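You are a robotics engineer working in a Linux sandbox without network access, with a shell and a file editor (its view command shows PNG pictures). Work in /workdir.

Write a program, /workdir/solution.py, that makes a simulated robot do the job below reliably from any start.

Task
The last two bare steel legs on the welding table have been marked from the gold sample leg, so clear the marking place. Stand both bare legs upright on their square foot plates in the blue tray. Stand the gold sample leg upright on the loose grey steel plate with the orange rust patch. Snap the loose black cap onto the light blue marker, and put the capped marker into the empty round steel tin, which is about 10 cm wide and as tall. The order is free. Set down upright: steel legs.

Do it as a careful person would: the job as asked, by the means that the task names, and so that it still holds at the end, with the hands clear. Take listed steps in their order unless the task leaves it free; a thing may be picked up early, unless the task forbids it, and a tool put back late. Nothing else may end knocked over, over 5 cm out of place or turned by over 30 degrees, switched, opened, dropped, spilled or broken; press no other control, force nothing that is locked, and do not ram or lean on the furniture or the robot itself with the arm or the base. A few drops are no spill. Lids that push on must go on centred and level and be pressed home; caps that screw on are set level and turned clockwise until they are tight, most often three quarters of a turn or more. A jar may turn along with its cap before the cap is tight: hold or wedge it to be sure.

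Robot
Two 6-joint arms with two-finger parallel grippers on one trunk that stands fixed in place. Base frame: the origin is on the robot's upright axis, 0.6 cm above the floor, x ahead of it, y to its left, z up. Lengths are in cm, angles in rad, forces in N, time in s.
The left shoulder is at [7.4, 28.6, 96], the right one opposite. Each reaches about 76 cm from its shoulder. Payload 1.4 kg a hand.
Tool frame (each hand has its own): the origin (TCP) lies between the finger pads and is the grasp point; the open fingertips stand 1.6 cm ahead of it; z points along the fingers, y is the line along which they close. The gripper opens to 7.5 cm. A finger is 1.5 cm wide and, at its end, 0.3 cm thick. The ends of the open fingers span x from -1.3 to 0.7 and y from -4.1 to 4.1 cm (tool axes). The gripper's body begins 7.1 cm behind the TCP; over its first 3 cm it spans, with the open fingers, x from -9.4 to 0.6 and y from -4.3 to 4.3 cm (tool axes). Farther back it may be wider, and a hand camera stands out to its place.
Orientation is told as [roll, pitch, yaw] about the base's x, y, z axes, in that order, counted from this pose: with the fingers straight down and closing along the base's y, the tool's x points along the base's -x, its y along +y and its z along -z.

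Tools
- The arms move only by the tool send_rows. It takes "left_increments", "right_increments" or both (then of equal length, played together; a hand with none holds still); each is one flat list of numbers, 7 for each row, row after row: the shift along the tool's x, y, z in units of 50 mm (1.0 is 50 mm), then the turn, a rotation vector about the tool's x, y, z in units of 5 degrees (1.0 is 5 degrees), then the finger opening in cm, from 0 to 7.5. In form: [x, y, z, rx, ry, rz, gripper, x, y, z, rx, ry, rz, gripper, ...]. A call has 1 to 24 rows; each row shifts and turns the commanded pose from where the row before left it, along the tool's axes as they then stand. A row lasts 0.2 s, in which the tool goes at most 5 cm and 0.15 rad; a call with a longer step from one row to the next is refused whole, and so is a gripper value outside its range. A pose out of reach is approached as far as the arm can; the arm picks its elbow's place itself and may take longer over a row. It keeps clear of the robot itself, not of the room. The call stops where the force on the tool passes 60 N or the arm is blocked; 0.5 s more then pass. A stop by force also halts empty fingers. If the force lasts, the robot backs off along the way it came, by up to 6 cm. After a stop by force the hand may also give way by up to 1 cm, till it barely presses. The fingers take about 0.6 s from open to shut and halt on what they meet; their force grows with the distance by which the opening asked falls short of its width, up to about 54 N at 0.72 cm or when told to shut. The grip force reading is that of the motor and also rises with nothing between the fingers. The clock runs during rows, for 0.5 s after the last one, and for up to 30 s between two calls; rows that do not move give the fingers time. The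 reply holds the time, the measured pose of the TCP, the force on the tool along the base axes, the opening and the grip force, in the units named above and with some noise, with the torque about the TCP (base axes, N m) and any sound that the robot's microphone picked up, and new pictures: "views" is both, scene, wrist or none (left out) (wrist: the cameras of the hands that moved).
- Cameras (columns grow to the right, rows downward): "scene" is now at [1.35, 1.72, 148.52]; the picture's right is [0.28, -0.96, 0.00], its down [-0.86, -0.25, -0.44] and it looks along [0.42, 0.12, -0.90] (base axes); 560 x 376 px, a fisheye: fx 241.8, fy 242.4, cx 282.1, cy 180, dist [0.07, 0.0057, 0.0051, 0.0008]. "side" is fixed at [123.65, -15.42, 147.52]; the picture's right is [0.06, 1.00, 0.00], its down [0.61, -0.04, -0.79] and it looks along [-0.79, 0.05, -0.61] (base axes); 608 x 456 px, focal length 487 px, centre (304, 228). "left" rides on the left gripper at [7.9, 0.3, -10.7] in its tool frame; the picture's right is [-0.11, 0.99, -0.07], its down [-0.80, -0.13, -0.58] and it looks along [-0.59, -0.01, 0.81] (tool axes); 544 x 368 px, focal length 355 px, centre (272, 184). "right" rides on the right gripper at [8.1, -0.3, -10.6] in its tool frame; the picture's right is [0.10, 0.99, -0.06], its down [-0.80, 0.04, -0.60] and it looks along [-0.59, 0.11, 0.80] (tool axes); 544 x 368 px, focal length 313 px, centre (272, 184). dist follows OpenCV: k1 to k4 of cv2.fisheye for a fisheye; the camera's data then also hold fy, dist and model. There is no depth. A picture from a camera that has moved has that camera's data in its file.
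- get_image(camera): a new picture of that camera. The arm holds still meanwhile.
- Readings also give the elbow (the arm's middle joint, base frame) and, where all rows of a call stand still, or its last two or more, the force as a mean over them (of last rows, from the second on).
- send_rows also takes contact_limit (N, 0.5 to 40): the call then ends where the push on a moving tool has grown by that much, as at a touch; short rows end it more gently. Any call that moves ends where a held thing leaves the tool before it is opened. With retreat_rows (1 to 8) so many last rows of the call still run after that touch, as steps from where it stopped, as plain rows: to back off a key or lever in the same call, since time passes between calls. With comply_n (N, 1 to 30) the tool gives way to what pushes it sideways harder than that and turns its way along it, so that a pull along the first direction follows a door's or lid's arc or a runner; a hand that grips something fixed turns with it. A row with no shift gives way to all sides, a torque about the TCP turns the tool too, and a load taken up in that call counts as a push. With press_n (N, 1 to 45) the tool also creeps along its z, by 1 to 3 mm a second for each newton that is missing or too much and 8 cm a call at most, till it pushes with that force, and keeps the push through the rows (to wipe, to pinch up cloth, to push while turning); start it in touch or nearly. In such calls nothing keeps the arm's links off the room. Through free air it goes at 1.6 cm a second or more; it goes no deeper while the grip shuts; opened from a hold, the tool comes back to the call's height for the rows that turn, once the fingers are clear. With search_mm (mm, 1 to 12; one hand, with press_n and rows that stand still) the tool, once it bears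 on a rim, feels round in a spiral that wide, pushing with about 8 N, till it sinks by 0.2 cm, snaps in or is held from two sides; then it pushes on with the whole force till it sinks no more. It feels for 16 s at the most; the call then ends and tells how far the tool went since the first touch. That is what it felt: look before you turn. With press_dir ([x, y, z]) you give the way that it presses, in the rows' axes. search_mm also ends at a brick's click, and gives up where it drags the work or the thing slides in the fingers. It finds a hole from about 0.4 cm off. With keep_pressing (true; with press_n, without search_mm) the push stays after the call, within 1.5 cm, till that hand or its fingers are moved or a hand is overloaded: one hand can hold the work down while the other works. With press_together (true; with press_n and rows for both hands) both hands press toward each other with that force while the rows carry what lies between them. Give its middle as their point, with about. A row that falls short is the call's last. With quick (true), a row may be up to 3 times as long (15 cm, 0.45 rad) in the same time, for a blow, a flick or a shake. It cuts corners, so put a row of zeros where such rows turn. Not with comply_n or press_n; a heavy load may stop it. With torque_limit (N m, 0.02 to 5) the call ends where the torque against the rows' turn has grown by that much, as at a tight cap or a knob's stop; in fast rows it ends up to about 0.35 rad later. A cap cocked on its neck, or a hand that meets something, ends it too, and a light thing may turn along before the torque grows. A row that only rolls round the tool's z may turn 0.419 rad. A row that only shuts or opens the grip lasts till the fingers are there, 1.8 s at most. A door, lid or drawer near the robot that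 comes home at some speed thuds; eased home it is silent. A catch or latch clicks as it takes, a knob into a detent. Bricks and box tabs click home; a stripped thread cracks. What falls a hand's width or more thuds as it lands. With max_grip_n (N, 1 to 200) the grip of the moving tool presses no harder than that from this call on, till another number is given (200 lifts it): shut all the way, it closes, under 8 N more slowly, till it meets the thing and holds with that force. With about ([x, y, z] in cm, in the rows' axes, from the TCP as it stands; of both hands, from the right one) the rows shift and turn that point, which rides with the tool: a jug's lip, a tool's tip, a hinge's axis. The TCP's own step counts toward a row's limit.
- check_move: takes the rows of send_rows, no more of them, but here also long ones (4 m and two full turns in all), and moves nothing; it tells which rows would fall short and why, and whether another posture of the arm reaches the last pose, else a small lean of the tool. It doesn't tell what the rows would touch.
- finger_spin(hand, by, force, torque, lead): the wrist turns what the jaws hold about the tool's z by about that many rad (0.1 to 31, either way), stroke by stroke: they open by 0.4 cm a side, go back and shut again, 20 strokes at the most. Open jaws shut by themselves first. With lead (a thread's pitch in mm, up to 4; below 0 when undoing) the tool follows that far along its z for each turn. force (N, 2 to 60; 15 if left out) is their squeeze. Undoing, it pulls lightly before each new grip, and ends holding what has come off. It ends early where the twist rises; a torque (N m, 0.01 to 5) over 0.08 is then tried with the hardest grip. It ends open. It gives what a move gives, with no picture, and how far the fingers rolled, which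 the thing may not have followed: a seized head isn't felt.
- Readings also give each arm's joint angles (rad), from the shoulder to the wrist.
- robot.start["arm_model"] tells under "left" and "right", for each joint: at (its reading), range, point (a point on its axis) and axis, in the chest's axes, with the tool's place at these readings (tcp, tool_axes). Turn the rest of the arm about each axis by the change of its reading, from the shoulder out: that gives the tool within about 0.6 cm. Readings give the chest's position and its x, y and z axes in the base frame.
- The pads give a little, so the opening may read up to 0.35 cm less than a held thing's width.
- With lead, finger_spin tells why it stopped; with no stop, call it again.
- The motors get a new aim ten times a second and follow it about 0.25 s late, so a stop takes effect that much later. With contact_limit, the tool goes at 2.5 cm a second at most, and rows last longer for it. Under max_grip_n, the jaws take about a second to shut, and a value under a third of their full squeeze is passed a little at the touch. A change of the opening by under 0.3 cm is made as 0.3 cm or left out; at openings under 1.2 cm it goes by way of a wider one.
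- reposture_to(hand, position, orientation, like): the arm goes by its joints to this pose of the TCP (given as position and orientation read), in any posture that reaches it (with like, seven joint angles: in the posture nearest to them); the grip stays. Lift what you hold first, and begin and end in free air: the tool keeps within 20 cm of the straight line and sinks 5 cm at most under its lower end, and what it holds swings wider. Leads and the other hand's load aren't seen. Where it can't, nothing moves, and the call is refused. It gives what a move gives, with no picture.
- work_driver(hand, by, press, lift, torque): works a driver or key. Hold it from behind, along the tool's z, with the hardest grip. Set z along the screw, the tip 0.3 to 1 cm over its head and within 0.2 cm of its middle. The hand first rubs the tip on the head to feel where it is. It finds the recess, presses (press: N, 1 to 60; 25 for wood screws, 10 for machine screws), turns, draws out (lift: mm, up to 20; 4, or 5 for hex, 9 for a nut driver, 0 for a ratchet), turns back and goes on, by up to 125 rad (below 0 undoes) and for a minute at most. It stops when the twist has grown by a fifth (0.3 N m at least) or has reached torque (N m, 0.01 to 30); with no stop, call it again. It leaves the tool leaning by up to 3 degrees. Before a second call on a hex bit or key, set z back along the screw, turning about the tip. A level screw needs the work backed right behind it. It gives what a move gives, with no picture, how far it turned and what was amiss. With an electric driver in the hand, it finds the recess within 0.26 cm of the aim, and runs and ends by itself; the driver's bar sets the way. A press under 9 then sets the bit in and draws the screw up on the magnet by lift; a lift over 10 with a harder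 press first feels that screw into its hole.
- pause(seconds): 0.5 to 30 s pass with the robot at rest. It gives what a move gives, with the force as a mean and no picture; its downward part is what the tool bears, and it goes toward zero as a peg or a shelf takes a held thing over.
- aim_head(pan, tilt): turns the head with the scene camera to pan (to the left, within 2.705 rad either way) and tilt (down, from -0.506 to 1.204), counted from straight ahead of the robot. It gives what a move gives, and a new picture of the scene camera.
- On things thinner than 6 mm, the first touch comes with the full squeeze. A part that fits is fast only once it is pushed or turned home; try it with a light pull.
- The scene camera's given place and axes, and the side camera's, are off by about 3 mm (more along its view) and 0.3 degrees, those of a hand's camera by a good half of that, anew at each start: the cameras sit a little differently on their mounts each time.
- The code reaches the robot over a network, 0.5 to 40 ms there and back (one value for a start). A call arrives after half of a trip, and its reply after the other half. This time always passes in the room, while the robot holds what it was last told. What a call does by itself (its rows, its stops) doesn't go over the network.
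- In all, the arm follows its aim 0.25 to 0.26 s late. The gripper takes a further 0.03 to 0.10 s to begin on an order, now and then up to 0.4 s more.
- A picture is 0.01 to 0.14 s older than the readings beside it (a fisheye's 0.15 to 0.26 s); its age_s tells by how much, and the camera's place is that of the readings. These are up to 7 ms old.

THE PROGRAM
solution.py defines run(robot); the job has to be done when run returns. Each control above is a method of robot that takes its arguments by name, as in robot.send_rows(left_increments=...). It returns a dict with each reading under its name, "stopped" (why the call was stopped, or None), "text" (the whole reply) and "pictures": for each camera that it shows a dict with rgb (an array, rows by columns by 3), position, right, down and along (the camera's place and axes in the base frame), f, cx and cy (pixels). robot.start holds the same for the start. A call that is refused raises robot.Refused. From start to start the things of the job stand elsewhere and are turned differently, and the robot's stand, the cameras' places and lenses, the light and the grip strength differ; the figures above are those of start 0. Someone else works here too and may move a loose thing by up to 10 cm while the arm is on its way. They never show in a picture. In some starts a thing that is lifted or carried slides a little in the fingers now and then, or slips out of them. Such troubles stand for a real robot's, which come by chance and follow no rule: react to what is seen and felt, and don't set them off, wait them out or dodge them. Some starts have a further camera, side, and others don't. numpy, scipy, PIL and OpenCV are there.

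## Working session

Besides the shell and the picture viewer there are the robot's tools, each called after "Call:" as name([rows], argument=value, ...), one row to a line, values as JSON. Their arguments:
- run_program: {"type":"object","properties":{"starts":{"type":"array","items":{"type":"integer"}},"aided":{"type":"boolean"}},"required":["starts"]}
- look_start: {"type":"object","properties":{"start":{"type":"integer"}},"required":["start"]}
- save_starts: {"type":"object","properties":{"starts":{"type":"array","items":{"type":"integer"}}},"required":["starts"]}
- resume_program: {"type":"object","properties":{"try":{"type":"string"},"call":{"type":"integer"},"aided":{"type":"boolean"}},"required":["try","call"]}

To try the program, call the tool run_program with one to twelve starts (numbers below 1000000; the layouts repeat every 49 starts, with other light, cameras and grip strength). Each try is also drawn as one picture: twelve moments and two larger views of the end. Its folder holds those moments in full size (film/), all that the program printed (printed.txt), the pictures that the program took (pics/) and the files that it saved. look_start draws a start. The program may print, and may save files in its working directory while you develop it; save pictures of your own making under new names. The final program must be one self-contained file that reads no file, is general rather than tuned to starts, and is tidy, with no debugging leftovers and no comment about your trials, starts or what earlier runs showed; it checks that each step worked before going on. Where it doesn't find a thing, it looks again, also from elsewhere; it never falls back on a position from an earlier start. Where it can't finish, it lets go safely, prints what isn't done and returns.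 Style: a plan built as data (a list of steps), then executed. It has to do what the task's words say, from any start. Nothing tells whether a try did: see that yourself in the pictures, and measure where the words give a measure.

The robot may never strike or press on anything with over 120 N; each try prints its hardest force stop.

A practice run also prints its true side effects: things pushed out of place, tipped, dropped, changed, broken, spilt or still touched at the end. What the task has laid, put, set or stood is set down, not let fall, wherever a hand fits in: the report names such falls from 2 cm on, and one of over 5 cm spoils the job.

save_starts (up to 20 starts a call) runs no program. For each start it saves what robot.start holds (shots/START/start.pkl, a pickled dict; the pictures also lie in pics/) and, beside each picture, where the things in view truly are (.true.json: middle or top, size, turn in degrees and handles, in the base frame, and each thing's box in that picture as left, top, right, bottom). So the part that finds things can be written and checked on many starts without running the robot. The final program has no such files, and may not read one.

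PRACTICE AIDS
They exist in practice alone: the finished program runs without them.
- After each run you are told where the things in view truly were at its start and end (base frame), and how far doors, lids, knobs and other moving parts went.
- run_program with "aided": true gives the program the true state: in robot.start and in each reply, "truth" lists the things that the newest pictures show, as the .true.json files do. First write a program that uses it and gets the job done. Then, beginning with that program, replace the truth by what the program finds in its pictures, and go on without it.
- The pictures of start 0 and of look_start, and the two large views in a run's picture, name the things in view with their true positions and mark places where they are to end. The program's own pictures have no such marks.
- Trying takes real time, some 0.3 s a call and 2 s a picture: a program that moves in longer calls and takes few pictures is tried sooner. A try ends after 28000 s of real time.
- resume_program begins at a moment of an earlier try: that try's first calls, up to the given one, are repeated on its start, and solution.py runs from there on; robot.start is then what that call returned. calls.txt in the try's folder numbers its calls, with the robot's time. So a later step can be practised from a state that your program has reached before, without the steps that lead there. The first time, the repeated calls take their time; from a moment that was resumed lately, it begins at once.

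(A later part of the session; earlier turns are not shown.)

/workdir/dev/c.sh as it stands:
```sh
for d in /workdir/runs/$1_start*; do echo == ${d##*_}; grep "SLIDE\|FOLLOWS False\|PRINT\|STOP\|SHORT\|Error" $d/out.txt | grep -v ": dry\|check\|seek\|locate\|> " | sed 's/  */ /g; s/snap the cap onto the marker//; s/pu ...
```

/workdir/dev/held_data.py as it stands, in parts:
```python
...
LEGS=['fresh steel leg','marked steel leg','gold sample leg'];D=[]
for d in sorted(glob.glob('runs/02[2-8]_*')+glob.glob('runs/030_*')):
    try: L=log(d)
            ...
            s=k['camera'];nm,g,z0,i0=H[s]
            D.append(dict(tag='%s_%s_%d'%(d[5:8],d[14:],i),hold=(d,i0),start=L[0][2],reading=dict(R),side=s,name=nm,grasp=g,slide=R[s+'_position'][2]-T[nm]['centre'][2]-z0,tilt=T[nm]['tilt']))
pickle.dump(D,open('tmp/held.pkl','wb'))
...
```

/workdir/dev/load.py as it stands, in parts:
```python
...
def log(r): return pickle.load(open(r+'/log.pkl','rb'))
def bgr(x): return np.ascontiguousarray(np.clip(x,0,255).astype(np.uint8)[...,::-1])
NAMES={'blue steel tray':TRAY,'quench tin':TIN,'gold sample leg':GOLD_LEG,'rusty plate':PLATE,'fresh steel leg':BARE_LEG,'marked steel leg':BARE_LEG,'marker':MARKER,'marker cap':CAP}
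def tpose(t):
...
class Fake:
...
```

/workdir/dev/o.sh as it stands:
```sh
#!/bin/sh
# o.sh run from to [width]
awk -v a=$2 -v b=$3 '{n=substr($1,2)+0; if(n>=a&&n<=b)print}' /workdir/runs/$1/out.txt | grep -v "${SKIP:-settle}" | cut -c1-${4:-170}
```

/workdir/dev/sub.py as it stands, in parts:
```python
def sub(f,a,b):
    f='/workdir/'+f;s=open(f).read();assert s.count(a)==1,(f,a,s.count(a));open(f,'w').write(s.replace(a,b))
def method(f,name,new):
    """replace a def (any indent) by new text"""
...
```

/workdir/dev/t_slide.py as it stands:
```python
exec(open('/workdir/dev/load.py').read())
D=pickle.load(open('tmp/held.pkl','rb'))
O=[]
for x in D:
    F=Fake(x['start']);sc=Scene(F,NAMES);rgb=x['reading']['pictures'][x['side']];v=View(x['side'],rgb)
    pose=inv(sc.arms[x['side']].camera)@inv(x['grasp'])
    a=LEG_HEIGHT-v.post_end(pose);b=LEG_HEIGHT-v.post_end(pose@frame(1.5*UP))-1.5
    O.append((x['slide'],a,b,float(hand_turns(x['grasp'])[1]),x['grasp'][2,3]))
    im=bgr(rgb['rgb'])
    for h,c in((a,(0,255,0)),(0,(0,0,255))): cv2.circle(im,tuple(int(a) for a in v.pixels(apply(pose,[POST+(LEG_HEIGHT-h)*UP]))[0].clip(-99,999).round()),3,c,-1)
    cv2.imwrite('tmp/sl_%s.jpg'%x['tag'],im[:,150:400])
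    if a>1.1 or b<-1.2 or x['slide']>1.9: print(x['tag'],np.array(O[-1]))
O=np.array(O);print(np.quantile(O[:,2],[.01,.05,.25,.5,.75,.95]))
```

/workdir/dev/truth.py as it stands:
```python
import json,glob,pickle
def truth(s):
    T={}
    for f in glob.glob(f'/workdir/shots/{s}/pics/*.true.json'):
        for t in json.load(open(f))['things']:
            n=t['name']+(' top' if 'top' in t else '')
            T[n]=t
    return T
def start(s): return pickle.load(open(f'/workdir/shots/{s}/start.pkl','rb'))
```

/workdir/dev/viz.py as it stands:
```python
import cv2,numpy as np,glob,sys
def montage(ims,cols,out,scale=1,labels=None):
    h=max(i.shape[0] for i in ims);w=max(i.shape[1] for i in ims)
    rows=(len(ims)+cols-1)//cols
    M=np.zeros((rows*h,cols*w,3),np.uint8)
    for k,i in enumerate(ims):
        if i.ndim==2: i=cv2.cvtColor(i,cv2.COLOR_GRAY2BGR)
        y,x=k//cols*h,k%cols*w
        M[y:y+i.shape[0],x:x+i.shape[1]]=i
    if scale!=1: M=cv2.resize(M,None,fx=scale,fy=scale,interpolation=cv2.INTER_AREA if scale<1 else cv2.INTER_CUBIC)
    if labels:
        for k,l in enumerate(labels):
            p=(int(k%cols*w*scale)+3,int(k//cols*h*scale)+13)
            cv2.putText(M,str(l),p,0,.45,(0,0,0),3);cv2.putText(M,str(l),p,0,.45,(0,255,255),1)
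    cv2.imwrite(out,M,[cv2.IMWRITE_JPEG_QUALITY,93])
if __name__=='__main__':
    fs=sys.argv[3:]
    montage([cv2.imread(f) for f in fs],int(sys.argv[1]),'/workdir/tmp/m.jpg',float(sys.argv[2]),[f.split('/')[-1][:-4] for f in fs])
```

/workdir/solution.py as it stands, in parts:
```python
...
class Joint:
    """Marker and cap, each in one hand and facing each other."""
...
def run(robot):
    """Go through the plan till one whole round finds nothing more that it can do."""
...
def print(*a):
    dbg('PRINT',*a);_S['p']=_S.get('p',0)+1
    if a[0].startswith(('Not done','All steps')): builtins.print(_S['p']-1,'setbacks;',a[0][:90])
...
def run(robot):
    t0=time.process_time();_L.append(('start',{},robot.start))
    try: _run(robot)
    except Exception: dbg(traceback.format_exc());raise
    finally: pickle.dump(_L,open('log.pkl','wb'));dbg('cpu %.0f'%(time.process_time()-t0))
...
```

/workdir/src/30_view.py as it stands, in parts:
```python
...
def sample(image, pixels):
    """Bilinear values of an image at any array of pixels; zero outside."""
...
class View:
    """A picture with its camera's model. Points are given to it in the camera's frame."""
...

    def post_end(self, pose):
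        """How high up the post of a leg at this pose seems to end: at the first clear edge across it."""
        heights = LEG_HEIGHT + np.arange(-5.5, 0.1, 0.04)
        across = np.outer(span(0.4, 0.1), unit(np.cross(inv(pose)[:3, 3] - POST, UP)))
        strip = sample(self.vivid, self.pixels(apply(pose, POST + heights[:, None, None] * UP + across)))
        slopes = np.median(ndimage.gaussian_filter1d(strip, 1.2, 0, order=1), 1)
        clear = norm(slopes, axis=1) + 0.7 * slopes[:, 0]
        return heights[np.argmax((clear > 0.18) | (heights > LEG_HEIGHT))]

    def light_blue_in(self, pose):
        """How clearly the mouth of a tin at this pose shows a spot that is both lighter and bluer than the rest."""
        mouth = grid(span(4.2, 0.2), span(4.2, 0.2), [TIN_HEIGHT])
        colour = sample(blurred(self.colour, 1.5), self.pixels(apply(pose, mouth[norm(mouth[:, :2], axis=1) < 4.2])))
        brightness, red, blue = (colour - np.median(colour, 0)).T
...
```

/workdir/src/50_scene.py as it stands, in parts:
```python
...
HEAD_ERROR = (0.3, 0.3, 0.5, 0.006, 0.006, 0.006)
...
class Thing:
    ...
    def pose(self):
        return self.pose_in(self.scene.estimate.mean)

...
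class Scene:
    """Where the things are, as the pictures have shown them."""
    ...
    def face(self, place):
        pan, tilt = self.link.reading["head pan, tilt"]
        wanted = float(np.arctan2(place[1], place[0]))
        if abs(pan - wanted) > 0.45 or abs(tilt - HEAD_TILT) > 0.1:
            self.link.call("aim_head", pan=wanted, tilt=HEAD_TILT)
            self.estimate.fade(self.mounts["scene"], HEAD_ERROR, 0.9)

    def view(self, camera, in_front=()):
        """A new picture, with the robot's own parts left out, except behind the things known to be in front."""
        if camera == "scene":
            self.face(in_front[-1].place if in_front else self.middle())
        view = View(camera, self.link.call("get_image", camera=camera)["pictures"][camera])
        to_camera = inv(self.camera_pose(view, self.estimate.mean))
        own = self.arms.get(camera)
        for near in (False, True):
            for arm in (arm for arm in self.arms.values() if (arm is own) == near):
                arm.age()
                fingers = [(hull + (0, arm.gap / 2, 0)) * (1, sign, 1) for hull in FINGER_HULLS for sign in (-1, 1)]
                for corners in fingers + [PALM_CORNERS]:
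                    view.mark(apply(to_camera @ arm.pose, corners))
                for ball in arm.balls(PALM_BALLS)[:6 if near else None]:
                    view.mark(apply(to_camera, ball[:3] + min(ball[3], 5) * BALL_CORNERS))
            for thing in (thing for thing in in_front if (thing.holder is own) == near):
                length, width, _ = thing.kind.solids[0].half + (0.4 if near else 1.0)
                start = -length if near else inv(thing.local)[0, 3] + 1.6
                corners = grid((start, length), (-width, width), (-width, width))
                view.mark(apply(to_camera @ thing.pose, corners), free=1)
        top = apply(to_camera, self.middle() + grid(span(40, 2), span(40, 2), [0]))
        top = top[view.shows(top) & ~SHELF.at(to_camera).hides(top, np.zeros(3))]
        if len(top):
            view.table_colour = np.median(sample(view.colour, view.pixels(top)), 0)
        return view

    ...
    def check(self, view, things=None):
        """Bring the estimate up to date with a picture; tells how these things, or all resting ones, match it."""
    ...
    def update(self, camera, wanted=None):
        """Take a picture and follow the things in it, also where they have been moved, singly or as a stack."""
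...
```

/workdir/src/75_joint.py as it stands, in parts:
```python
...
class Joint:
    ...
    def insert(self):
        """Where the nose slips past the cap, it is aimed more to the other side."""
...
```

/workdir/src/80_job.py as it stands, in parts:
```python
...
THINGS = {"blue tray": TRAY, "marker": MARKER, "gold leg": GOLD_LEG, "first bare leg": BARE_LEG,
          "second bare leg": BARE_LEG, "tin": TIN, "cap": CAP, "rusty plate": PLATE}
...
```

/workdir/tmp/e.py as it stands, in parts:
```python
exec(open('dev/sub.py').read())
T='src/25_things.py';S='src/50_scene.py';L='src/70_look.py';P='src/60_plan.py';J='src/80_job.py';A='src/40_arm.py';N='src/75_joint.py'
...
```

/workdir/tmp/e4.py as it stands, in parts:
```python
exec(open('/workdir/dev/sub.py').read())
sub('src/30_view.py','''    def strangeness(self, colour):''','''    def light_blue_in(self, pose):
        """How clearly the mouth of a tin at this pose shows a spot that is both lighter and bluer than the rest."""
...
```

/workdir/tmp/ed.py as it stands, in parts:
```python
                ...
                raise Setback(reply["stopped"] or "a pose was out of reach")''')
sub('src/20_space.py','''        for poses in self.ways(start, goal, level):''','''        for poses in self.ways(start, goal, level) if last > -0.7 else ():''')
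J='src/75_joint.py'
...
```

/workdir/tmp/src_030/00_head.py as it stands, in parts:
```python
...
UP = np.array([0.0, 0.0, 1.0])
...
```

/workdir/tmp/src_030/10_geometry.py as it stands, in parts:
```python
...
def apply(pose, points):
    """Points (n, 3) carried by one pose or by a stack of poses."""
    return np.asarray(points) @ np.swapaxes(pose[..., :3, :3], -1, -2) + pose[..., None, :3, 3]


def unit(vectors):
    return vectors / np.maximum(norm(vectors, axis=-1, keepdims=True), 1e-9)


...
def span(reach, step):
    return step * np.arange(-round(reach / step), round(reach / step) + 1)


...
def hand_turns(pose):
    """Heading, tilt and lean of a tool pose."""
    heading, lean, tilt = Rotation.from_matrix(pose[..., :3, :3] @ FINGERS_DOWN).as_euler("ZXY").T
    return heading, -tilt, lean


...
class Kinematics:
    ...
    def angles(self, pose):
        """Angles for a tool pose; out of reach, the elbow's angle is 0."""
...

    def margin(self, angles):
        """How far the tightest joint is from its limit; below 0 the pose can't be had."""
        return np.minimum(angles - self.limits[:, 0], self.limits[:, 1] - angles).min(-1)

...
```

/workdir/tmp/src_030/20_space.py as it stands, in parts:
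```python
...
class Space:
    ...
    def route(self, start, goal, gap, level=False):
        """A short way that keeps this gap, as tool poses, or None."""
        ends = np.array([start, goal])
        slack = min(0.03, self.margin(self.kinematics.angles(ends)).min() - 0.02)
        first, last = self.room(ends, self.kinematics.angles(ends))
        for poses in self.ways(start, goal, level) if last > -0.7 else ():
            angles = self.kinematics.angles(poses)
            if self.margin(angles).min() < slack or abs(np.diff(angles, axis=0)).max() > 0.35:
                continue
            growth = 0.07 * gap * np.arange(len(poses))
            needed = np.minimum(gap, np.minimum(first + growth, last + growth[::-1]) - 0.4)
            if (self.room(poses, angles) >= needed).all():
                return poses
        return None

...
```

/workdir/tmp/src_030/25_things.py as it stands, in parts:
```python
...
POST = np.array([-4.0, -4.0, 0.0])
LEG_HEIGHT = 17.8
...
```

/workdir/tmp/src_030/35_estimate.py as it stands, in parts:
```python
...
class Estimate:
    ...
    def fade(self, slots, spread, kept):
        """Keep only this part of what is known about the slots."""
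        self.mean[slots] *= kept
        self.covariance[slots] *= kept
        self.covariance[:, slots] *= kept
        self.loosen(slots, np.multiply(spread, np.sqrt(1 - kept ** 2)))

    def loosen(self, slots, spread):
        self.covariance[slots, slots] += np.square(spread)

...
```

```bash
cd /workdir; sh dev/c.sh 034; grep -h "carry" runs/034_start302/out.txt | cut -c1-150; tail -32 runs/034_start302/out.txt | grep -v settle | cut -c1-190 | head -24; ls runs/034*/slide*; python3 dev/viz.py 8 0.7 runs/034*/slide*
```

```text
== start256
[74] STOP stopped in row 4 (right hand): the held thing left the tool; the commanded pose is now the measured one
[75] PRINT first bare leg in the tray: stopped in row 4 (right hand): the held thing left the tool; the commanded pose i
[404] PRINT All steps are done.
== start260
[423] PRINT All steps are done.
== start271
[206] FOLLOWS False 1.27 [ 0. 0.6 -0.29] [ 0. 1.73 -0.87] [ 0. 0.6 -0.03] 4.50
[217] FOLLOWS False 1.35 [ 0. 0.14 -0.23] [ 0. 0.8 -1.4] [ 0. 0.36 -0.12] 4.64
[228] FOLLOWS False 1.22 [ 0. 0.11 -0.12] [ 0. 0.86 -1.09] [ 0. 0.07 -0.41] 4.37
[241] FOLLOWS False 1.40 [0. 0.25 0.08] [0. 1.53 0.64] [0. 0.25 0.46] 4.45
[243] PRINT : the marker's nose didn't find into the cap
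[289] FOLLOWS False 1.31 [ 0. 0.44 -0.09] [ 0. 1.72 -0.35] [0. 0.51 0.05] 4.49
[299] FOLLOWS False 1.39 [ 0. 0.03 -0.23] [ 0. -0.04 -1.62] [ 0. 0.13 -0.33] 4.67
[311] FOLLOWS False 1.48 [0. 0.21 0.09] [0. 1.41 0.95] [0. 0.41 0.54] 4.42
[313] PRINT : the marker's nose didn't find into the cap
[361] FOLLOWS False 1.39 [ 0. 0.3 -0.16] [ 0. 1.49 -0.88] [ 0. 0.33 -0.13] 4.31
[372] FOLLOWS False 1.28 [ 0. 0.14 -0.06] [ 0. 1.35 -0.5 ] [ 0. 0.33 -0.07] 4.44
[382] FOLLOWS False 1.35 [0. 0.12 0.04] [0. 1.34 0.6 ] [0. 0.45 0.42] 4.48
[384] PRINT : the marker's nose didn't find into the cap
[574] STOP stopped in row 5 (right hand): the held thing left the tool; the commanded pose is now the measured one
[575] PRINT gold leg on the rusty plate: stopped in row 5 (right hand): the held thing left the tool; the commanded pose
[694] PRINT All steps are done.
== start275
[286] SLIDE 1.5 e0.5/1t2
[290] PRINT gold leg on the rusty plate: the gold leg slid or caught on something
[299] SHORT pproached as far as the arm can: row 1 (row 1: joint 5 at its end (1 is at the shoulder); short by 0.9 cm an
[300] PRINT gold leg on the rusty plate: a pose was out of reach
[303] SHORT pproached as far as the arm can: row 1 (row 1: joint 5 at its end (1 is at the shoulder); short by 0.8 cm an
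[304] PRINT gold leg on the rusty plate: a pose was out of reach
[411] PRINT All steps are done.
== start296
[383] PRINT All steps are done.
== start299
[306] STOP stopped in row 6 (right hand): the held thing left the tool; the commanded pose is now the measured one
[307] PRINT gold leg on the rusty plate: stopped in row 6 (right hand): the held thing left the tool; the commanded pose
[374] SLIDE 4.0 e1.8/0t3
[375] STOP stopped in row 5 (right hand): the held thing left the tool; the commanded pose is now the measured one
[376] PRINT gold leg on the rusty plate: stopped in row 5 (right hand): the held thing left the tool; the commanded pose
[447] PRINT All steps are done.
== start302
[223] STOP stopped in row 4 (left hand): the held thing left the tool; the commanded pose is now the measured one
[224] PRINT STOW: stopped in row 4 (left hand): the held thing left the tool; the commanded pose is now the measured one
[343] PRINT All steps are done.
== start328
[74] STOP stopped in row 6 (left hand): the held thing left the tool; the commanded pose is now the measured one
[75] PRINT first bare leg in the tray: stopped in row 6 (left hand): the held thing left the tool; the commanded pose is
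[157] STOP stopped in row 5 (right hand): the held thing left the tool; the commanded pose is now the measured one
[158] PRINT second bare leg in the tray: stopped in row 5 (right hand): the held thing left the tool; the commanded pose
[367] SLIDE 1.2 e0.5/0t1
[368] PRINT gold leg on the rusty plate: the gold leg slid or caught on something
[450] PRINT All steps are done.
== start334
[361] PRINT All steps are done.
== start341
[332] PRINT All steps are done.
== start404
[269] PRINT gold leg on the rusty plate: the gold leg isn't seen in its place
[348] PRINT All steps are done.
== start411
[411] PRINT All steps are done.
[74 199]     carry 3.7/0.2 6.9/0.6 6.4/0.1 6.2/0.2 6.2/0.2 6.4/0.3 | 0.1 0.1 0.1 0.1 0.1 0.1
[124 286]     carry 4.3/0.1 1.4/0.5 1.8/0.1 5.3/0.6 6.5/0.3 5.7/0.9 6.1/0.3 | -0.0 -0.0 -0.0 -0.0 -0.0 -0.0 0.2
[307 638]     carry 4.2/0.3 1.7/0.2 1.4/0.4 1.8/0.5 1.4/0.7 2.1/0.3 2.9/0.3 3.4/0.5 | -0.0 -0.0 -0.0 -0.0 -0.0 -0.0 -0.0 -0.0
[291 624]     right weigh -> None at [ 72.13 -31.6   87.  ] htl [0.46 0.91 0.  ] err [0.09 0.01 0.06] lift 8.4 gap 1.59
[291 624] > put right  rusty plate
[307 638]     carry 4.2/0.3 1.7/0.2 1.4/0.4 1.8/0.5 1.4/0.7 2.1/0.3 2.9/0.3 3.4/0.5 | -0.0 -0.0 -0.0 -0.0 -0.0 -0.0 -0.0 -0.0
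[308 638] check right z71.2 tray 16% 0.47/3 e0.6/0 | tin 37% 0.54/0 e0.2/1
[309 638] check scene z71.2 tray 97% 0.62/10 e0.6/0 | first 100% 0.55/-2 e0.6/0 | second 100% 0.55/-1 e0.5/0 | tin 100% 0.56/6 e0.1/1 | plate 79% 0.45/3 e0.3/0
[316 649]     right touch 3.0 5.5 -> True at [ 31.28 -22.61  85.09] htl [1.44 0.92 0.  ] err [0.   0.34 0.05] lift 0.0 gap 1.59
[318 652]     right fingers 5.0 -> None at [ 31.22 -22.85  85.1 ] htl [1.45 0.91 0.  ] err [-0.06  0.11  0.07] lift 0.0 gap 5.00
[320 655] check right z71.2 tray 27% 0.51/3 e0.7/0 | gold 35% 0.65/5 e0.4/2 | tin 72% 0.56/3 e0.2/1
[320 655] > locate gold leg
[322 661] check right z71.2 gold 100% 0.61/8 e0.2/0 | plate 79% 0.56/2 e0.3/0
[322 661] > locate rusty plate
[324 664] check right z71.2 gold 100% 0.60/7 e0.2/0 | plate 87% 0.57/1 e0.3/0
[324 664] > locate blue tray
[327 672] check right z71.2 tray 77% 0.64/10 e0.7/0 | first 100% 0.56/-3 e0.5/0 | second 67% 0.57/-3 e0.6/0
[327 672] > locate first bare leg
[329 675] check right z71.2 tray 68% 0.61/10 e0.7/0 | first 100% 0.56/-3 e0.5/0 | second 86% 0.56/-3 e0.6/0
[329 675] > locate blue tray
[331 679] check right z71.2 tray 77% 0.64/10 e0.7/0 | first 98% 0.55/-3 e0.5/0 | second 67% 0.58/-3 e0.6/0
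[331 679] > locate second bare leg
[333 682] check right z71.2 tray 81% 0.63/10 e0.7/0 | first 74% 0.53/-4 e0.5/0 | second 100% 0.54/-3 e0.6/0
[333 682] > locate tin
[335 688] check right z71.2 tin 95% 0.64/5 e0.1/-1
[337 690] check right z71.2 tin 97% 0.64/5 e0.1/-1
[337 690]     blue 1.97
runs/034_start275/slide286.jpg
runs/034_start299/slide374.jpg
runs/034_start328/slide367.jpg
```

View /workdir/tmp/m.jpg

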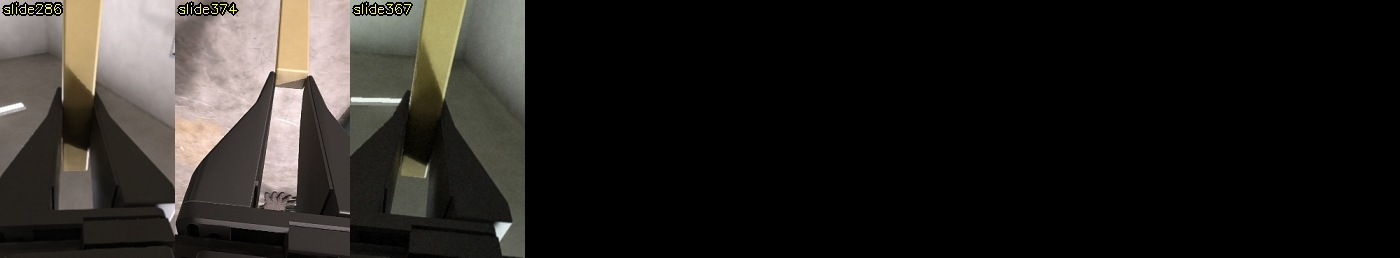

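```bash
cd /workdir && sh dev/o.sh 034_start275 280 312 150 | grep -v "check"; echo; sh dev/o.sh 034_start271 140 243 140 | grep -v "tray\|gold\|first\|plate\|squeeze" | cut -c1-130; grep "TRUE" runs/034_start271/out.txt | tail -10 | cut -c1-110
```

```text
[281 642]     right fingers 0 -> None at [ 78.99 -25.92  86.07] htl [0.64 1.5  0.  ] err [0.01 0.01 0.04] lift 0.0 gap 1.60
[284 647]     right weigh -> None at [ 79.01 -25.92  87.96] htl [0.63 1.5  0.  ] err [ 0.03  0.01 -0.08] lift 7.5 gap 1.60
[284 647] > put right 
[286 649] SLIDE 1.5  e0.5/1t2
[290 654]     right weigh -> None at [ 79.03 -25.96  92.05] htl [0.63 1.5  0.  ] err [ 0.06 -0.01 -0.1 ] lift 8.0 gap 1.60
[290 654]     carry 3.8/0.9 6.5/0.4 4.4/0.1 | 1.5
[290 654] PRINT stand the gold leg on the rusty plate: the gold leg slid or caught on something
[290 654] > stand gold leg rusty plate
[290 654] > put right 
[299 665] SHORT pproached as far as the arm can: row 1 (row 1: joint 5 at its end (1 is at the shoulder); short by 0.9 cm and 0.035 rad)
[300 666]     carry 5.4/0.9 3.9/0.6 4.2/0.3 4.2/0.3 | -0.0 -0.0 -0.0 -0.0
[300 666] PRINT stand the gold leg on the rusty plate: a pose was out of reach
[300 666] > stand gold leg rusty plate
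[300 666] > put right 
[303 671] SHORT pproached as far as the arm can: row 1 (row 1: joint 5 at its end (1 is at the shoulder); short by 0.8 cm and 0.035 rad)
[304 672]     carry 1.9/0.2 | -0.0
[304 672] PRINT stand the gold leg on the rusty plate: a pose was out of reach
[304 672] > put right 

[140 303]     taper 1.4  e0.7/0
[140 303] > locate cap
[142 306]     taper 1.3  e0.7/0
[142 306] > take left marker 
[156 327]     left touch 0.8 -> True at [35.47  0.73 73.76] htl [-0.03  0.39  0.01] err [-0.14  0.11  0.16] lift 0.0 gap 3.97
[157 329]     left fingers 0 -> None at [35.52  0.56 73.79] htl [-0.04  0.4  -0.  ] err [-0.08 -0.09  0.14] lift 0.0 gap 1.16
[159 333] > take right cap 
[165 364]     taper 0.8  e0.7/0
[171 373]     right touch 0.8 -> True at [31.25  5.09 74.17] htl [ 0.11  0.25 -0.  ] err [ 0.1  -0.01  0.14] lift 0.0 gap 4.00
[172 375]     right fingers 0 -> None at [31.25  5.2  74.02] htl [ 0.11  0.25 -0.  ] err [0.07 0.06 0.13] lift 0.0 gap 1.51
[184 413] check scene z72.2 marker 69% 0.50/6 e1.1/-35t77 | cap 68% 0.36/-4!! e0.7/2t67
[185 413] check right z72.3 cap 100% 0.55/10 e0.7/2t67
[187 419] check scene z72.3 marker 75% 0.44/0 e0.8/-38t74 | cap 75% 0.35/-3!! e0.7/2t67
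[188 419] check right z72.3 marker 27% 0.36/3!! e0.8/-38t74 | cap 100% 0.53/9 e0.8/3t67
[191 425] check scene z72.3 marker 75% 0.51/5 e0.9/-42t72 | cap 75% 0.34/-4!! e0.8/3t67
[192 425] check right z72.3 marker 27% 0.34/3!! e0.9/-42t72 | cap 100% 0.52/8 e0.8/3t67
[196 430] check scene z72.3 marker 75% 0.53/5 e0.9/-43t72 | cap 75% 0.34/-4!! e0.8/4t67
[197 430] check right z72.3 marker 33% 0.37/3!! e0.9/-43t72 | cap 100% 0.52/7 e0.8/4t67
[206 448]     FOLLOWS False 1.27 [ 0.    0.6  -0.29] [ 0.    1.73 -0.87] [ 0.    0.6  -0.03] 4.50
[207 448]     TRUE enter 9 False off 0.61 [ 4.38  1.11 -0.35] est-true [ 0.12 -0.52  0.37] 
[217 470]     FOLLOWS False 1.35 [ 0.    0.14 -0.23] [ 0.   0.8 -1.4] [ 0.    0.36 -0.12] 4.64
[218 470]     TRUE enter 10 False off 0.38 [ 4.54  0.93 -0.34] est-true [ 0.11 -0.61  0.28] 
[228 492]     FOLLOWS False 1.22 [ 0.    0.11 -0.12] [ 0.    0.86 -1.09] [ 0.    0.07 -0.41] 4.37
[229 492]     TRUE enter 10 False off 0.42 [ 4.3   0.81 -0.76] est-true [ 0.07 -0.79  0.39] 
[241 516]     FOLLOWS False 1.40 [0.   0.25 0.08] [0.   1.53 0.64] [0.   0.25 0.46] 4.45
[242 516]     TRUE enter 12 False off 0.53 [4.25 1.02 0.34] est-true [ 0.19 -0.82  0.17] 
[243 520] PRINT snap the cap onto the marker: the marker's nose didn't find into the cap
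[243 520] > cap_marker
[278 614]     TRUE enter 6 False off 0.44 [ 4.72  0.75 -0.58] est-true [-0.01 -0.44  0.42] 
[290 638]     TRUE enter 11 False off 0.52 [ 4.46  1.   -0.26] est-true [ 0.03 -0.46  0.34] 
[300 659]     TRUE enter 9 False off 0.36 [ 4.83  0.54 -0.79] est-true [-0.15 -0.5   0.51] 
[312 682]     TRUE enter 11 False off 0.68 [4.41 1.06 0.35] est-true [ 0.01 -0.68  0.2 ] 
[352 784]     TRUE enter 9 False off 0.40 [ 4.58  0.37 -0.91] est-true [-0.04 -0.34  0.58] 
[362 805]     TRUE enter 9 False off 0.35 [ 4.29  0.86 -0.58] est-true [ 0.02 -0.51  0.48] 
[373 828]     TRUE enter 10 False off 0.34 [ 4.48  0.81 -0.51] est-true [-0.03 -0.5   0.47] 
[383 849]     TRUE enter 9 False off 0.61 [4.46 0.96 0.09] est-true [ 0.02 -0.56  0.37] 
[502 1146]     TRUE enter 12 True off 0.06 [5.64 0.25 0.01] est-true [-0.33 -0.12  0.06] 
[517 1182]     TRUE press 14 None off 0.07 [ 5.51  0.13 -0.07] est-true [-0.19 -0.08  0.01] 
```

```bash
cd /workdir && python3 - <<'E'
import cv2,sys,glob
sys.path.insert(0,'dev')
from viz import montage
P='runs/034_start271/'
def z(n): 
    i=cv2.imread(P+n+'.jpg');return cv2.resize(i[150:273,190:371],(544,368),interpolation=cv2.INTER_CUBIC)
N=['v184_scene','v187_scene','v196_scene','v185_right','v188_right','v197_right']
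montage([z(n) if 'scene' in n else cv2.imread(P+n+'.jpg') for n in N],3,'tmp/m.jpg',0.85,N)
E
sh dev/o.sh 034_start271 243 500 140 | grep "check.*z7... marker" | grep -v "tray\|gold\|first\|plate\|squeeze" | cut -c1-100 | sed -n '3,8p;19,40p'
```

```text
[261 590] check right z72.3 marker 27% 0.28/3!! e0.8/-28t78 | cap 100% 0.52/8 e0.7/6t68
[265 597] check scene z72.3 marker 75% 0.46/6 e1.0/-29t78 | cap 81% 0.32/-3!! e0.7/6t68
[266 597] check right z72.3 marker 38% 0.32/3!! e1.0/-29t78 | cap 100% 0.51/8 e0.7/6t68
[270 602] check scene z72.4 marker 75% 0.47/7 e1.0/-30t77 | cap 81% 0.30/-4!! e0.7/6t68
[271 602] check right z72.3 marker 33% 0.39/3!! e1.0/-30t77 | cap 100% 0.52/9 e0.7/6t68
[326 749] check scene z72.3 marker 75% 0.44/6 e1.2/-27t79 | cap 81% 0.31/-4!! e0.7/6t67
[484 1120] check scene z72.5 marker 69% 0.56/10 e0.8/166t113 | cap 56% 0.44/0 e0.7/-128t112
[485 1120] check right z72.5 marker 36% 0.45/3 e0.8/165t113 | cap 100% 0.45/-4 e0.7/-128t112
[488 1124] check scene z72.5 marker 69% 0.58/10 e0.7/164t113 | cap 56% 0.46/2 e0.7/-128t112
[489 1124] check right z72.5 marker 33% 0.51/3 e0.7/164t113 | cap 100% 0.46/-4 e0.7/-128t112
```

View /workdir/tmp/m.jpg

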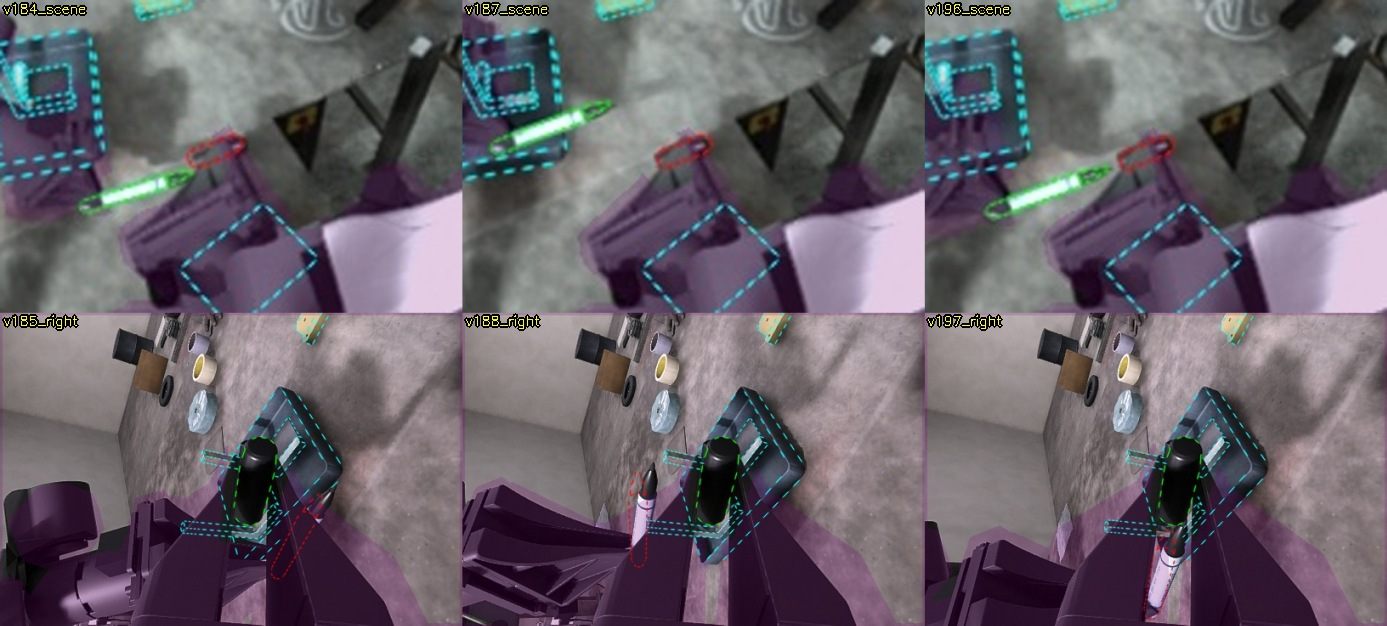

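```bash
cd /workdir && export OPENBLAS_NUM_THREADS=1; mkdir -p tmp/lu; cat > dev/replay.py <<'E'
import sys,pickle,copy,numpy as np,cv2
cv2.setNumThreads(1)
d=sys.argv[1];L=pickle.load(open(d+'/log.pkl','rb'))
exec(open(d+'/solution.py').read().split('# ================================================================ development only')[0])
class End(BaseException): pass
class R:
    class Refused(Exception): pass
    start=L[0][2];i=0
    def __getattr__(s,n):
        def f(**k):
            R.i+=1
            if L[R.i][0]!=n or list(L[R.i][1])!=list(k): print(d,'diverged',R.i);raise End
            return L[R.i][2]
        return f
def lu(s):
    sc=s.scene
    pickle.dump(dict(d=d,i=R.i,mean=sc.estimate.mean,cov=sc.estimate.covariance,things={n:(t.local,t.holder and t.holder.side,t.last_seen,t.sure) for n,t in sc.things.items()},seen={n:a.seen_from for n,a in sc.arms.items()}),open('/workdir/tmp/lu/%s.pkl'%d.split('/')[-1],'wb'))
    print(d,'ok',R.i);raise End
Joint.line_up=lu
try: run(R())
except End: pass
E
time (ls -d runs/034_start* runs/030_start* runs/028_start* | xargs -P2 -n1 python3 dev/replay.py 2>&1 | grep "ok\|diverged\|Error" | sed 's/runs.//; s/start//' | tr '\n' ';')
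```

```text
Still running in the background as job /tmp/bash_jobs.1000/aa7bf0fc0e31 (pid 14557).
```

```bash
cd /workdir && export OPENBLAS_NUM_THREADS=1; ls tmp/lu | wc -l; sed -i "s#glob.glob('runs/030_\*')#glob.glob('runs/03[04]_*')#; s#start=L\[0\]\[2\],reading=dict(R)#camera=inv(read_pose(L[0][2],s))@told_pose(L[0][2]['pictures'][s]),pic=r['pictures'][s]#; s#^print(len(D));.*#print(len(D))#" dev/held_data.py; python3 dev/held_data.py; python3 - <<'E'
exec(open('dev/sub.py').read())
method('src/30_view.py','post_end','''
    def post_end(self, pose):
        """How high up the post of a leg at this pose ends: where it should if an edge crosses it there,
        and else at the first clear edge on the way up."""
        heights = LEG_HEIGHT + np.arange(-5.5, 0.8, 0.04)
        across = np.outer(span(0.4, 0.1), unit(np.cross(inv(pose)[:3, 3] - POST, UP)))
        pixels = self.pixels(apply(pose, POST + heights[:, None, None] * UP + across))
        strip = sample(self.vivid, np.minimum(pixels, 2 * self.centre))
        slopes = np.median(ndimage.gaussian_filter1d(strip, 1.2, 0, order=1), 1)
        clear = norm(slopes, axis=1) + 0.7 * slopes[:, 0] > 0.18
        in_place = norm(slopes[heights > LEG_HEIGHT - 0.6], axis=1).max() > 0.1
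        return heights[clear.argmax()] if clear.any() and not in_place else LEG_HEIGHT
''')
sub('dev/t_slide.py',"F=Fake(x['start']);sc=Scene(F,NAMES);rgb=x['reading']['pictures'][x['side']]","rgb=x['pic']")
sub('dev/t_slide.py',"sc.arms[x['side']].camera","x['camera']")
sub('dev/t_slide.py',"a>1.1 or b<-1.2 or x['slide']>1.9","a>1.1 or x['slide']>2.1")
open('dev/t_slide.py','a').write("print('faked slides seen',(O[:,2]>-1.2).mean())\n")
E
sed -i 's/frame(1.5\*UP))-1.5/frame(2*UP))-2/' dev/t_slide.py; python3 dev/t_slide.py | tee tmp/o.txt | tail -30
```

```text
29
546
(array([0.3, 0.5, 0.6, 0.8, 0.9, 1. , 1.2, 1.3, 1.4, 1.5]), array([67, 41, 59, 68, 96, 98, 60, 19,  1, 37]))
025_256_333 [ 2.83  2.18  2.18  0.6  13.8 ]
026_275_305 [ 2.18  2.46 -2.    0.3  13.8 ]
028_334_317 [ 4.31  4.18 -2.    0.9  13.8 ]
028_341_267 [ 1.54  1.46  1.46  0.3  13.8 ]
034_275_286 [ 0.26  1.54  1.54  1.5  13.8 ]
034_275_292 [ 0.64  1.54  1.54  1.5  13.8 ]
034_275_314 [ 0.35  1.5   1.5   1.5  13.8 ]
034_299_374 [ 4.94  0.   -2.    0.3  13.8 ]
034_328_372 [ 0.08  1.46  1.46  1.5  13.8 ]
[-2.   -2.   -2.   -2.   -0.68  0.38]
faked slides seen 0.26556776556776557
```

```bash
cd /workdir && export OPENBLAS_NUM_THREADS=1; cat > dev/t_slide2.py <<'E'
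exec(open('/workdir/dev/load.py').read())
D=pickle.load(open('tmp/held.pkl','rb'))
S=[]
for x in D:
    v=View(x['side'],x['pic']);pose=inv(x['camera'])@inv(x['grasp']);eye=inv(pose)[:3,3]
    h=LEG_HEIGHT+np.arange(-5.5,1.5,.04);toward=unit((eye-POST)*(1,1,0))
    px=v.pixels(apply(pose,POST+.8*toward+h[:,None,None]*UP+np.outer(span(.4,.1),np.cross(toward,UP))))
    px=np.minimum(px,2*v.centre)
    S.append((x['tag'],x['slide'],float(hand_turns(x['grasp'])[1]),sample(v.vivid,px),sample(np.float32(x['pic']['rgb']),px),x['hold']))
pickle.dump(S,open('tmp/strips.pkl','wb'))
T='025_256_333 026_275_305 028_334_317 028_341_267 034_299_374 034_275_286 034_275_292 034_275_314 034_328_367 034_328_372'.split()
A=[s for t in T for s in S if s[0]==t]+sorted(S,key=lambda s:s[2])[::5]
im=np.hstack([np.pad(s[4],((0,0),(0,2),(0,0))) for s in A]);im=bgr(255*(im/255)**.7);im[137,::11]=(0,0,255);im[137,10::11]=(0,0,255);im[107,10::11]=(0,255,0)
cv2.imwrite('tmp/m.jpg',cv2.resize(im,None,fx=1.1,fy=2,interpolation=cv2.INTER_NEAREST))
E
python3 dev/t_slide2.py
```

```text
(no output)
```

View /workdir/tmp/m.jpg

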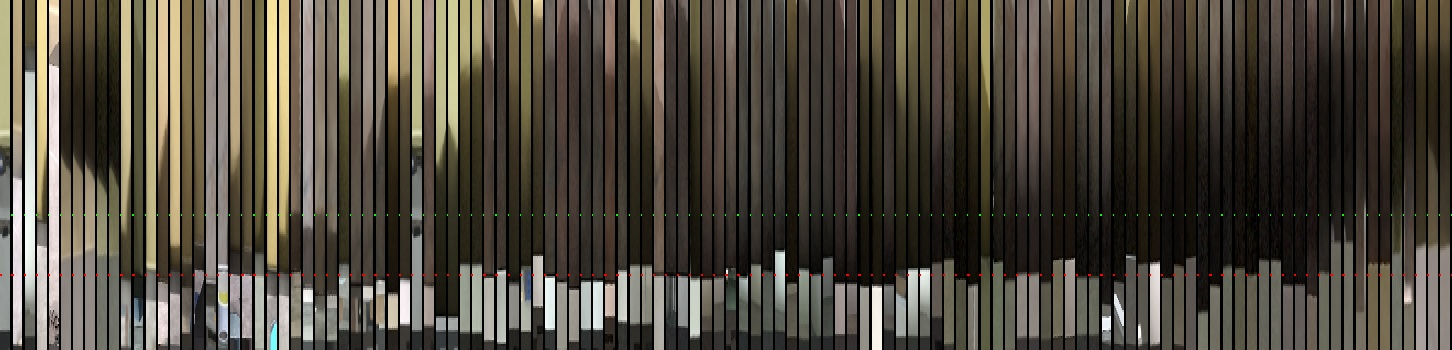

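```bash
cd /workdir && export OPENBLAS_NUM_THREADS=1; python3 - <<'E'
import pickle,numpy as np
from scipy import ndimage
np.set_printoptions(precision=2,suppress=True,linewidth=200)
S=pickle.load(open('tmp/strips.pkl','rb'));s=5.5-np.arange(175)*.04
for q in (0,.15):
  for sg in (1.2,):
    R=[]
    for tag,sl,tilt,v,rgb,h in S:
        g=ndimage.gaussian_filter1d(v,sg,0,order=1);c=np.quantile(np.linalg.norm(g,axis=2)+.7*g[...,0],q,1)
        R.append((c[s>1.2].max(),c[(s<1.2)&(s>-.9)].max(),tag))
    R.sort(reverse=True);print(q,sg,[(r[2],round(float(r[0]),2)) for r in R[:12]]);print('  true end',np.quantile([r[1] for r in R[5:]],[.01,.02,.05,.1,.25,.5]))
E
cat /tmp/bash_jobs.1000/aa7bf0fc0e31/stdout
```

```text
0 1.2 [('030_352_267', 0.63), ('027_302_63', 0.51), ('028_334_317', 0.5), ('030_356_87', 0.48), ('026_275_305', 0.26), ('034_299_374', 0.21), ('034_275_316', 0.21), ('025_256_333', 0.15), ('034_328_370', 0.13), ('034_328_367', 0.12), ('034_328_372', 0.12), ('034_275_314', 0.11)]
  true end [0.04 0.05 0.14 0.28 0.5  0.68]
0.15 1.2 [('030_352_267', 0.69), ('027_302_63', 0.56), ('030_356_87', 0.56), ('028_334_317', 0.51), ('034_299_374', 0.28), ('026_275_305', 0.28), ('034_275_316', 0.22), ('034_328_367', 0.16), ('034_328_370', 0.15), ('025_256_333', 0.15), ('034_275_314', 0.15), ('034_328_372', 0.14)]
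  true end [0.06 0.1  0.22 0.35 0.55 0.72]
```

```bash
cd /workdir && export OPENBLAS_NUM_THREADS=1; grep -n "margin(" src/*.py; python3 - <<'E'
exec(open('dev/sub.py').read())
method('src/30_view.py','post_end','''
    def post_end(self, pose):
        """How high up the post of a leg at this pose seems to end: at the first clear, level edge across it."""
        heights, toward = LEG_HEIGHT + np.arange(-5.5, 0, 0.04), unit((inv(pose)[:3, 3] - POST) * (1, 1, 0))
        across = POST + 0.8 * toward + np.outer(span(0.4, 0.1), np.cross(toward, UP))
        strip = sample(self.vivid, self.pixels(apply(pose, across + heights[:, None, None] * UP)))
        slopes = ndimage.gaussian_filter1d(strip, 1.2, 0, order=1)
        clear = (norm(slopes, axis=2) + 0.7 * slopes[..., 0] > 0.14).all(1)
        return heights[clear].min(initial=LEG_HEIGHT)
''')
sub('src/10_geometry.py','''    def margin(self, angles):
        """How far the tightest joint is from its limit; below 0 the pose can't be had."""
        return np.minimum(angles - self.limits[:, 0], self.limits[:, 1] - angles).min(-1)''','''    def margins(self, angles):
        """How far each joint is from its limit; below 0 the pose can't be had."""
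        return np.minimum(angles - self.limits[:, 0], self.limits[:, 1] - angles)''')
sub('src/20_space.py','''    def margin(self, angles):
        return self.kinematics.margin(angles - self.offsets * (1, 1, 0, 1, 1, 1))
''','''    def margins(self, angles):
        return self.kinematics.margins(angles - self.offsets * (1, 1, 0, 1, 1, 1))

    def margin(self, angles):
        return self.margins(angles).min(-1)
''')
sub('src/20_space.py','slack = min(0.03, self.margin(self.kinematics.angles(ends)).min() - 0.02)','slack = np.minimum(0.03, self.margins(self.kinematics.angles(ends)).min(0) - 0.02)')
sub('src/20_space.py','if self.margin(angles).min() < slack or','if (self.margins(angles) < slack).any() or')
E
python3 dev/t_slide.py | tail -30;cat /tmp/bash_jobs.1000/aa7bf0fc0e31/stdout; ls tmp/lu | wc -l
```

```text
src/10_geometry.py:167:    def margin(self, angles):
src/20_space.py:122:    def margin(self, angles):
src/20_space.py:123:        return self.kinematics.margin(angles - self.offsets * (1, 1, 0, 1, 1, 1))
src/20_space.py:141:            strain[able] = np.maximum(strain[able], pinch(self.margin(self.kinematics.angles(poses[able])), 0.05, 0.4))
src/20_space.py:177:        slack = min(0.03, self.margin(self.kinematics.angles(ends)).min() - 0.02)
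src/20_space.py:181:            if self.margin(angles).min() < slack or abs(np.diff(angles, axis=0)).max() > 0.35:
src/20_space.py:195:            free &= (sunk[:, 2, 3] > heights) & (self.margin(angles) > 0.03) & (self.room(sunk, angles) > gap)
src/60_plan.py:165:            strain = (space.strain(ways) + pinch(space.margin(angles + give), -0.03, 0.1)
025_256_333 [ 2.83  2.94  2.94  0.6  13.8 ]
026_275_305 [ 2.18  1.98  1.98  0.3  13.8 ]
027_302_63 [ 1.73  1.3   1.3   1.35 13.8 ]
028_334_317 [ 4.31  4.14 -2.    0.9  13.8 ]
030_352_267 [ 0.86  1.38  1.38  1.2  13.8 ]
030_356_87 [ 1.43  1.38  1.38  1.2  13.8 ]
034_275_316 [ 0.35  2.1   2.1   1.5  13.8 ]
034_299_374 [ 4.94  4.22 -2.    0.3  13.8 ]
[-2.   -0.78 -0.14  0.02  0.3   0.62]
faked slides seen 0.9505494505494505
35
```

```bash
cd /workdir && export OPENBLAS_NUM_THREADS=1; cat > dev/t_lineup.py <<'E'
exec(open('/workdir/dev/load.py').read())
cv2.setNumThreads(1)
def trial(P,L,first,miss,every=0):
    F=Fake(L[0][2]);sc=Scene(F,THINGS);sc.face=lambda p:None;sc.estimate.mean=P['mean'].copy();sc.estimate.covariance=P['cov'].copy()
    for n,(loc,h,ls,sure) in P['things'].items():
        t=sc.things[n];t.local,t.last_seen,t.sure=loc,ls,sure
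        if h: t.holder=sc.arms[h];t.holder.held=t
    for n,a in sc.arms.items(): a.seen_from=P['seen'][n]
    for n,k,r in L[:P['i']+1]: F.reading.update(r)
    m,c=sc.things['marker'],sc.things['cap'];i=P['i'];count=0;o=''
    E=sc.estimate;sp=np.array([1,1,1,0,.05,.05])
    E.loosen(m.slots,first*sp)
    while True:
        i+=1;n,k,r=L[i];F.reading.update(r)
        if n=='aim_head': E.fade(sc.mounts['scene'],HEAD_ERROR,.9)
        if n=='get_image':
            count+=1
            if count==9: break
            v=sc.view(k['camera'],[m,c]);sc.check(v);M=sc.check(v,[m,c])[m]
            if miss and M.shown and not M.good:
                E.loosen(m.slots,miss*sp);M=sc.check(v,[m,c])[m]
            o+='.' if not M.shown else '+' if M.good else 'x'
    T={t['name']:t for t in r['truth']}
    if 'marker cap' not in T: return o,np.zeros(3)
    R=c.pose[:3,:3];e=(m.place-c.place-np.subtract(T['marker']['centre'],T['marker cap']['centre']))@R
    return o,e
V=eval(sys.argv[2]);A=[]
for f in sorted(glob.glob('tmp/lu/*.pkl'))[int(sys.argv[1])::2]:
    P=pickle.load(open(f,'rb'));L=log(P['d']);O=[trial(P,L,*v) for v in V];A.append([norm(e[1:]) for o,e in O])
    print(f[7:10],f[16:19],' | '.join('%s %.2f'%(o[1::2]+'/'+str(o[::2].count('+')),norm(e[1:])) for o,e in O),flush=True)
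print(np.mean(A,0),np.max(A,0))
E
cat /tmp/bash_jobs.1000/aa7bf0fc0e31/stdout | tr ';' '\n' | grep -v ok; for k in 0 1; do python3 dev/t_lineup.py $k "[(0,0),(.3,0),(0,.4)]" > tmp/o$k.txt 2>&1 & done; wait; cat tmp/o0.txt tmp/o1.txt
```

```text
028 305 .x++/4 0.21 | .x++/4 0.20 | .x++/4 0.18
028 331 .x++/4 0.44 | .x++/4 0.31 | .x++/4 0.35
028 333 ..++/4 0.17 | ..++/4 0.17 | ..++/4 0.17
028 335 +.++/4 0.10 | +.++/4 0.05 | +.++/4 0.10
028 338 +x++/4 0.31 | ++++/4 0.24 | ++++/4 0.27
028 341 .x.+/4 0.04 | .x.+/4 0.07 | .x.+/4 0.06
030 343 +x++/4 0.19 | +x++/4 0.21 | +x++/4 0.20
030 346 xx++/4 0.37 | +x++/4 0.45 | ++++/4 0.28
030 352 ..++/4 0.11 | ..++/4 0.16 | ..++/4 0.11
030 356 +x++/4 0.17 | +x++/4 0.17 | +x++/4 0.14
030 359 xxxx/0 0.49 | xxxx/0 0.51 | xxx+/0 1.71
030 361 ++++/4 0.35 | ++++/4 0.38 | ++++/4 0.35
034 256 x+++/4 0.18 | x+++/4 0.19 | .+++/4 0.19
034 271 .xxx/4 0.63 | .xx+/4 0.34 | .x++/4 0.16
034 296 ..++/4 0.19 | ..++/4 0.16 | ..++/4 0.19
034 302 ++++/4 0.32 | ++++/4 0.27 | ++++/4 0.32
034 334 .x+x/4 0.14 | .x+x/4 0.14 | .+++/4 0.26
034 404 x.++/4 0.15 | x.++/4 0.18 | +.++/4 0.19
[0.25 0.23 0.29] [0.63 0.51 1.71]
028 321 ++++/4 0.09 | ++++/4 0.12 | ++++/4 0.09
028 332 x+++/4 0.92 | x+xx/4 0.62 | x+++/4 0.50
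028 334 .x++/4 0.05 | ..++/4 0.10 | .x++/4 0.06
028 336 .xxx/4 0.31 | .xxx/4 0.37 | .x+x/4 0.15
028 340 .x++/4 0.23 | .x++/4 0.21 | .x++/4 0.13
028 342 ..++/4 0.11 | ..++/4 0.08 | ..++/4 0.11
030 344 xxxx/4 1.11 | x+++/4 0.35 | x+++/4 0.33
030 349 x+xx/4 0.25 | x+xx/4 0.27 | x+x+/4 0.21
030 355 .+++/4 0.14 | .+.x/4 0.04 | .+++/4 0.14
030 358 ++++/4 0.14 | ++++/4 0.13 | ++++/4 0.14
030 360 xx../4 0.65 | x+.x/4 0.53 | xx../4 0.54
030 370 x+xx/4 0.19 | x+x./4 0.05 | x++./4 0.26
034 260 xxx+/4 0.09 | xx++/4 0.04 | xx++/4 0.04
034 275 .+++/4 0.50 | .x++/4 0.44 | .+++/4 0.50
034 299 x+xx/4 0.31 | x+x+/4 0.30 | x+++/4 0.34
034 328 xx++/4 0.08 | .x++/4 0.13 | .x++/4 0.07
034 341 ..++/4 0.38 | ..++/4 0.34 | ..++/4 0.38
034 411 .+++/4 0.23 | .+++/4 0.13 | .+++/4 0.23
[0.32 0.24 0.24] [1.11 0.62 0.54]
```

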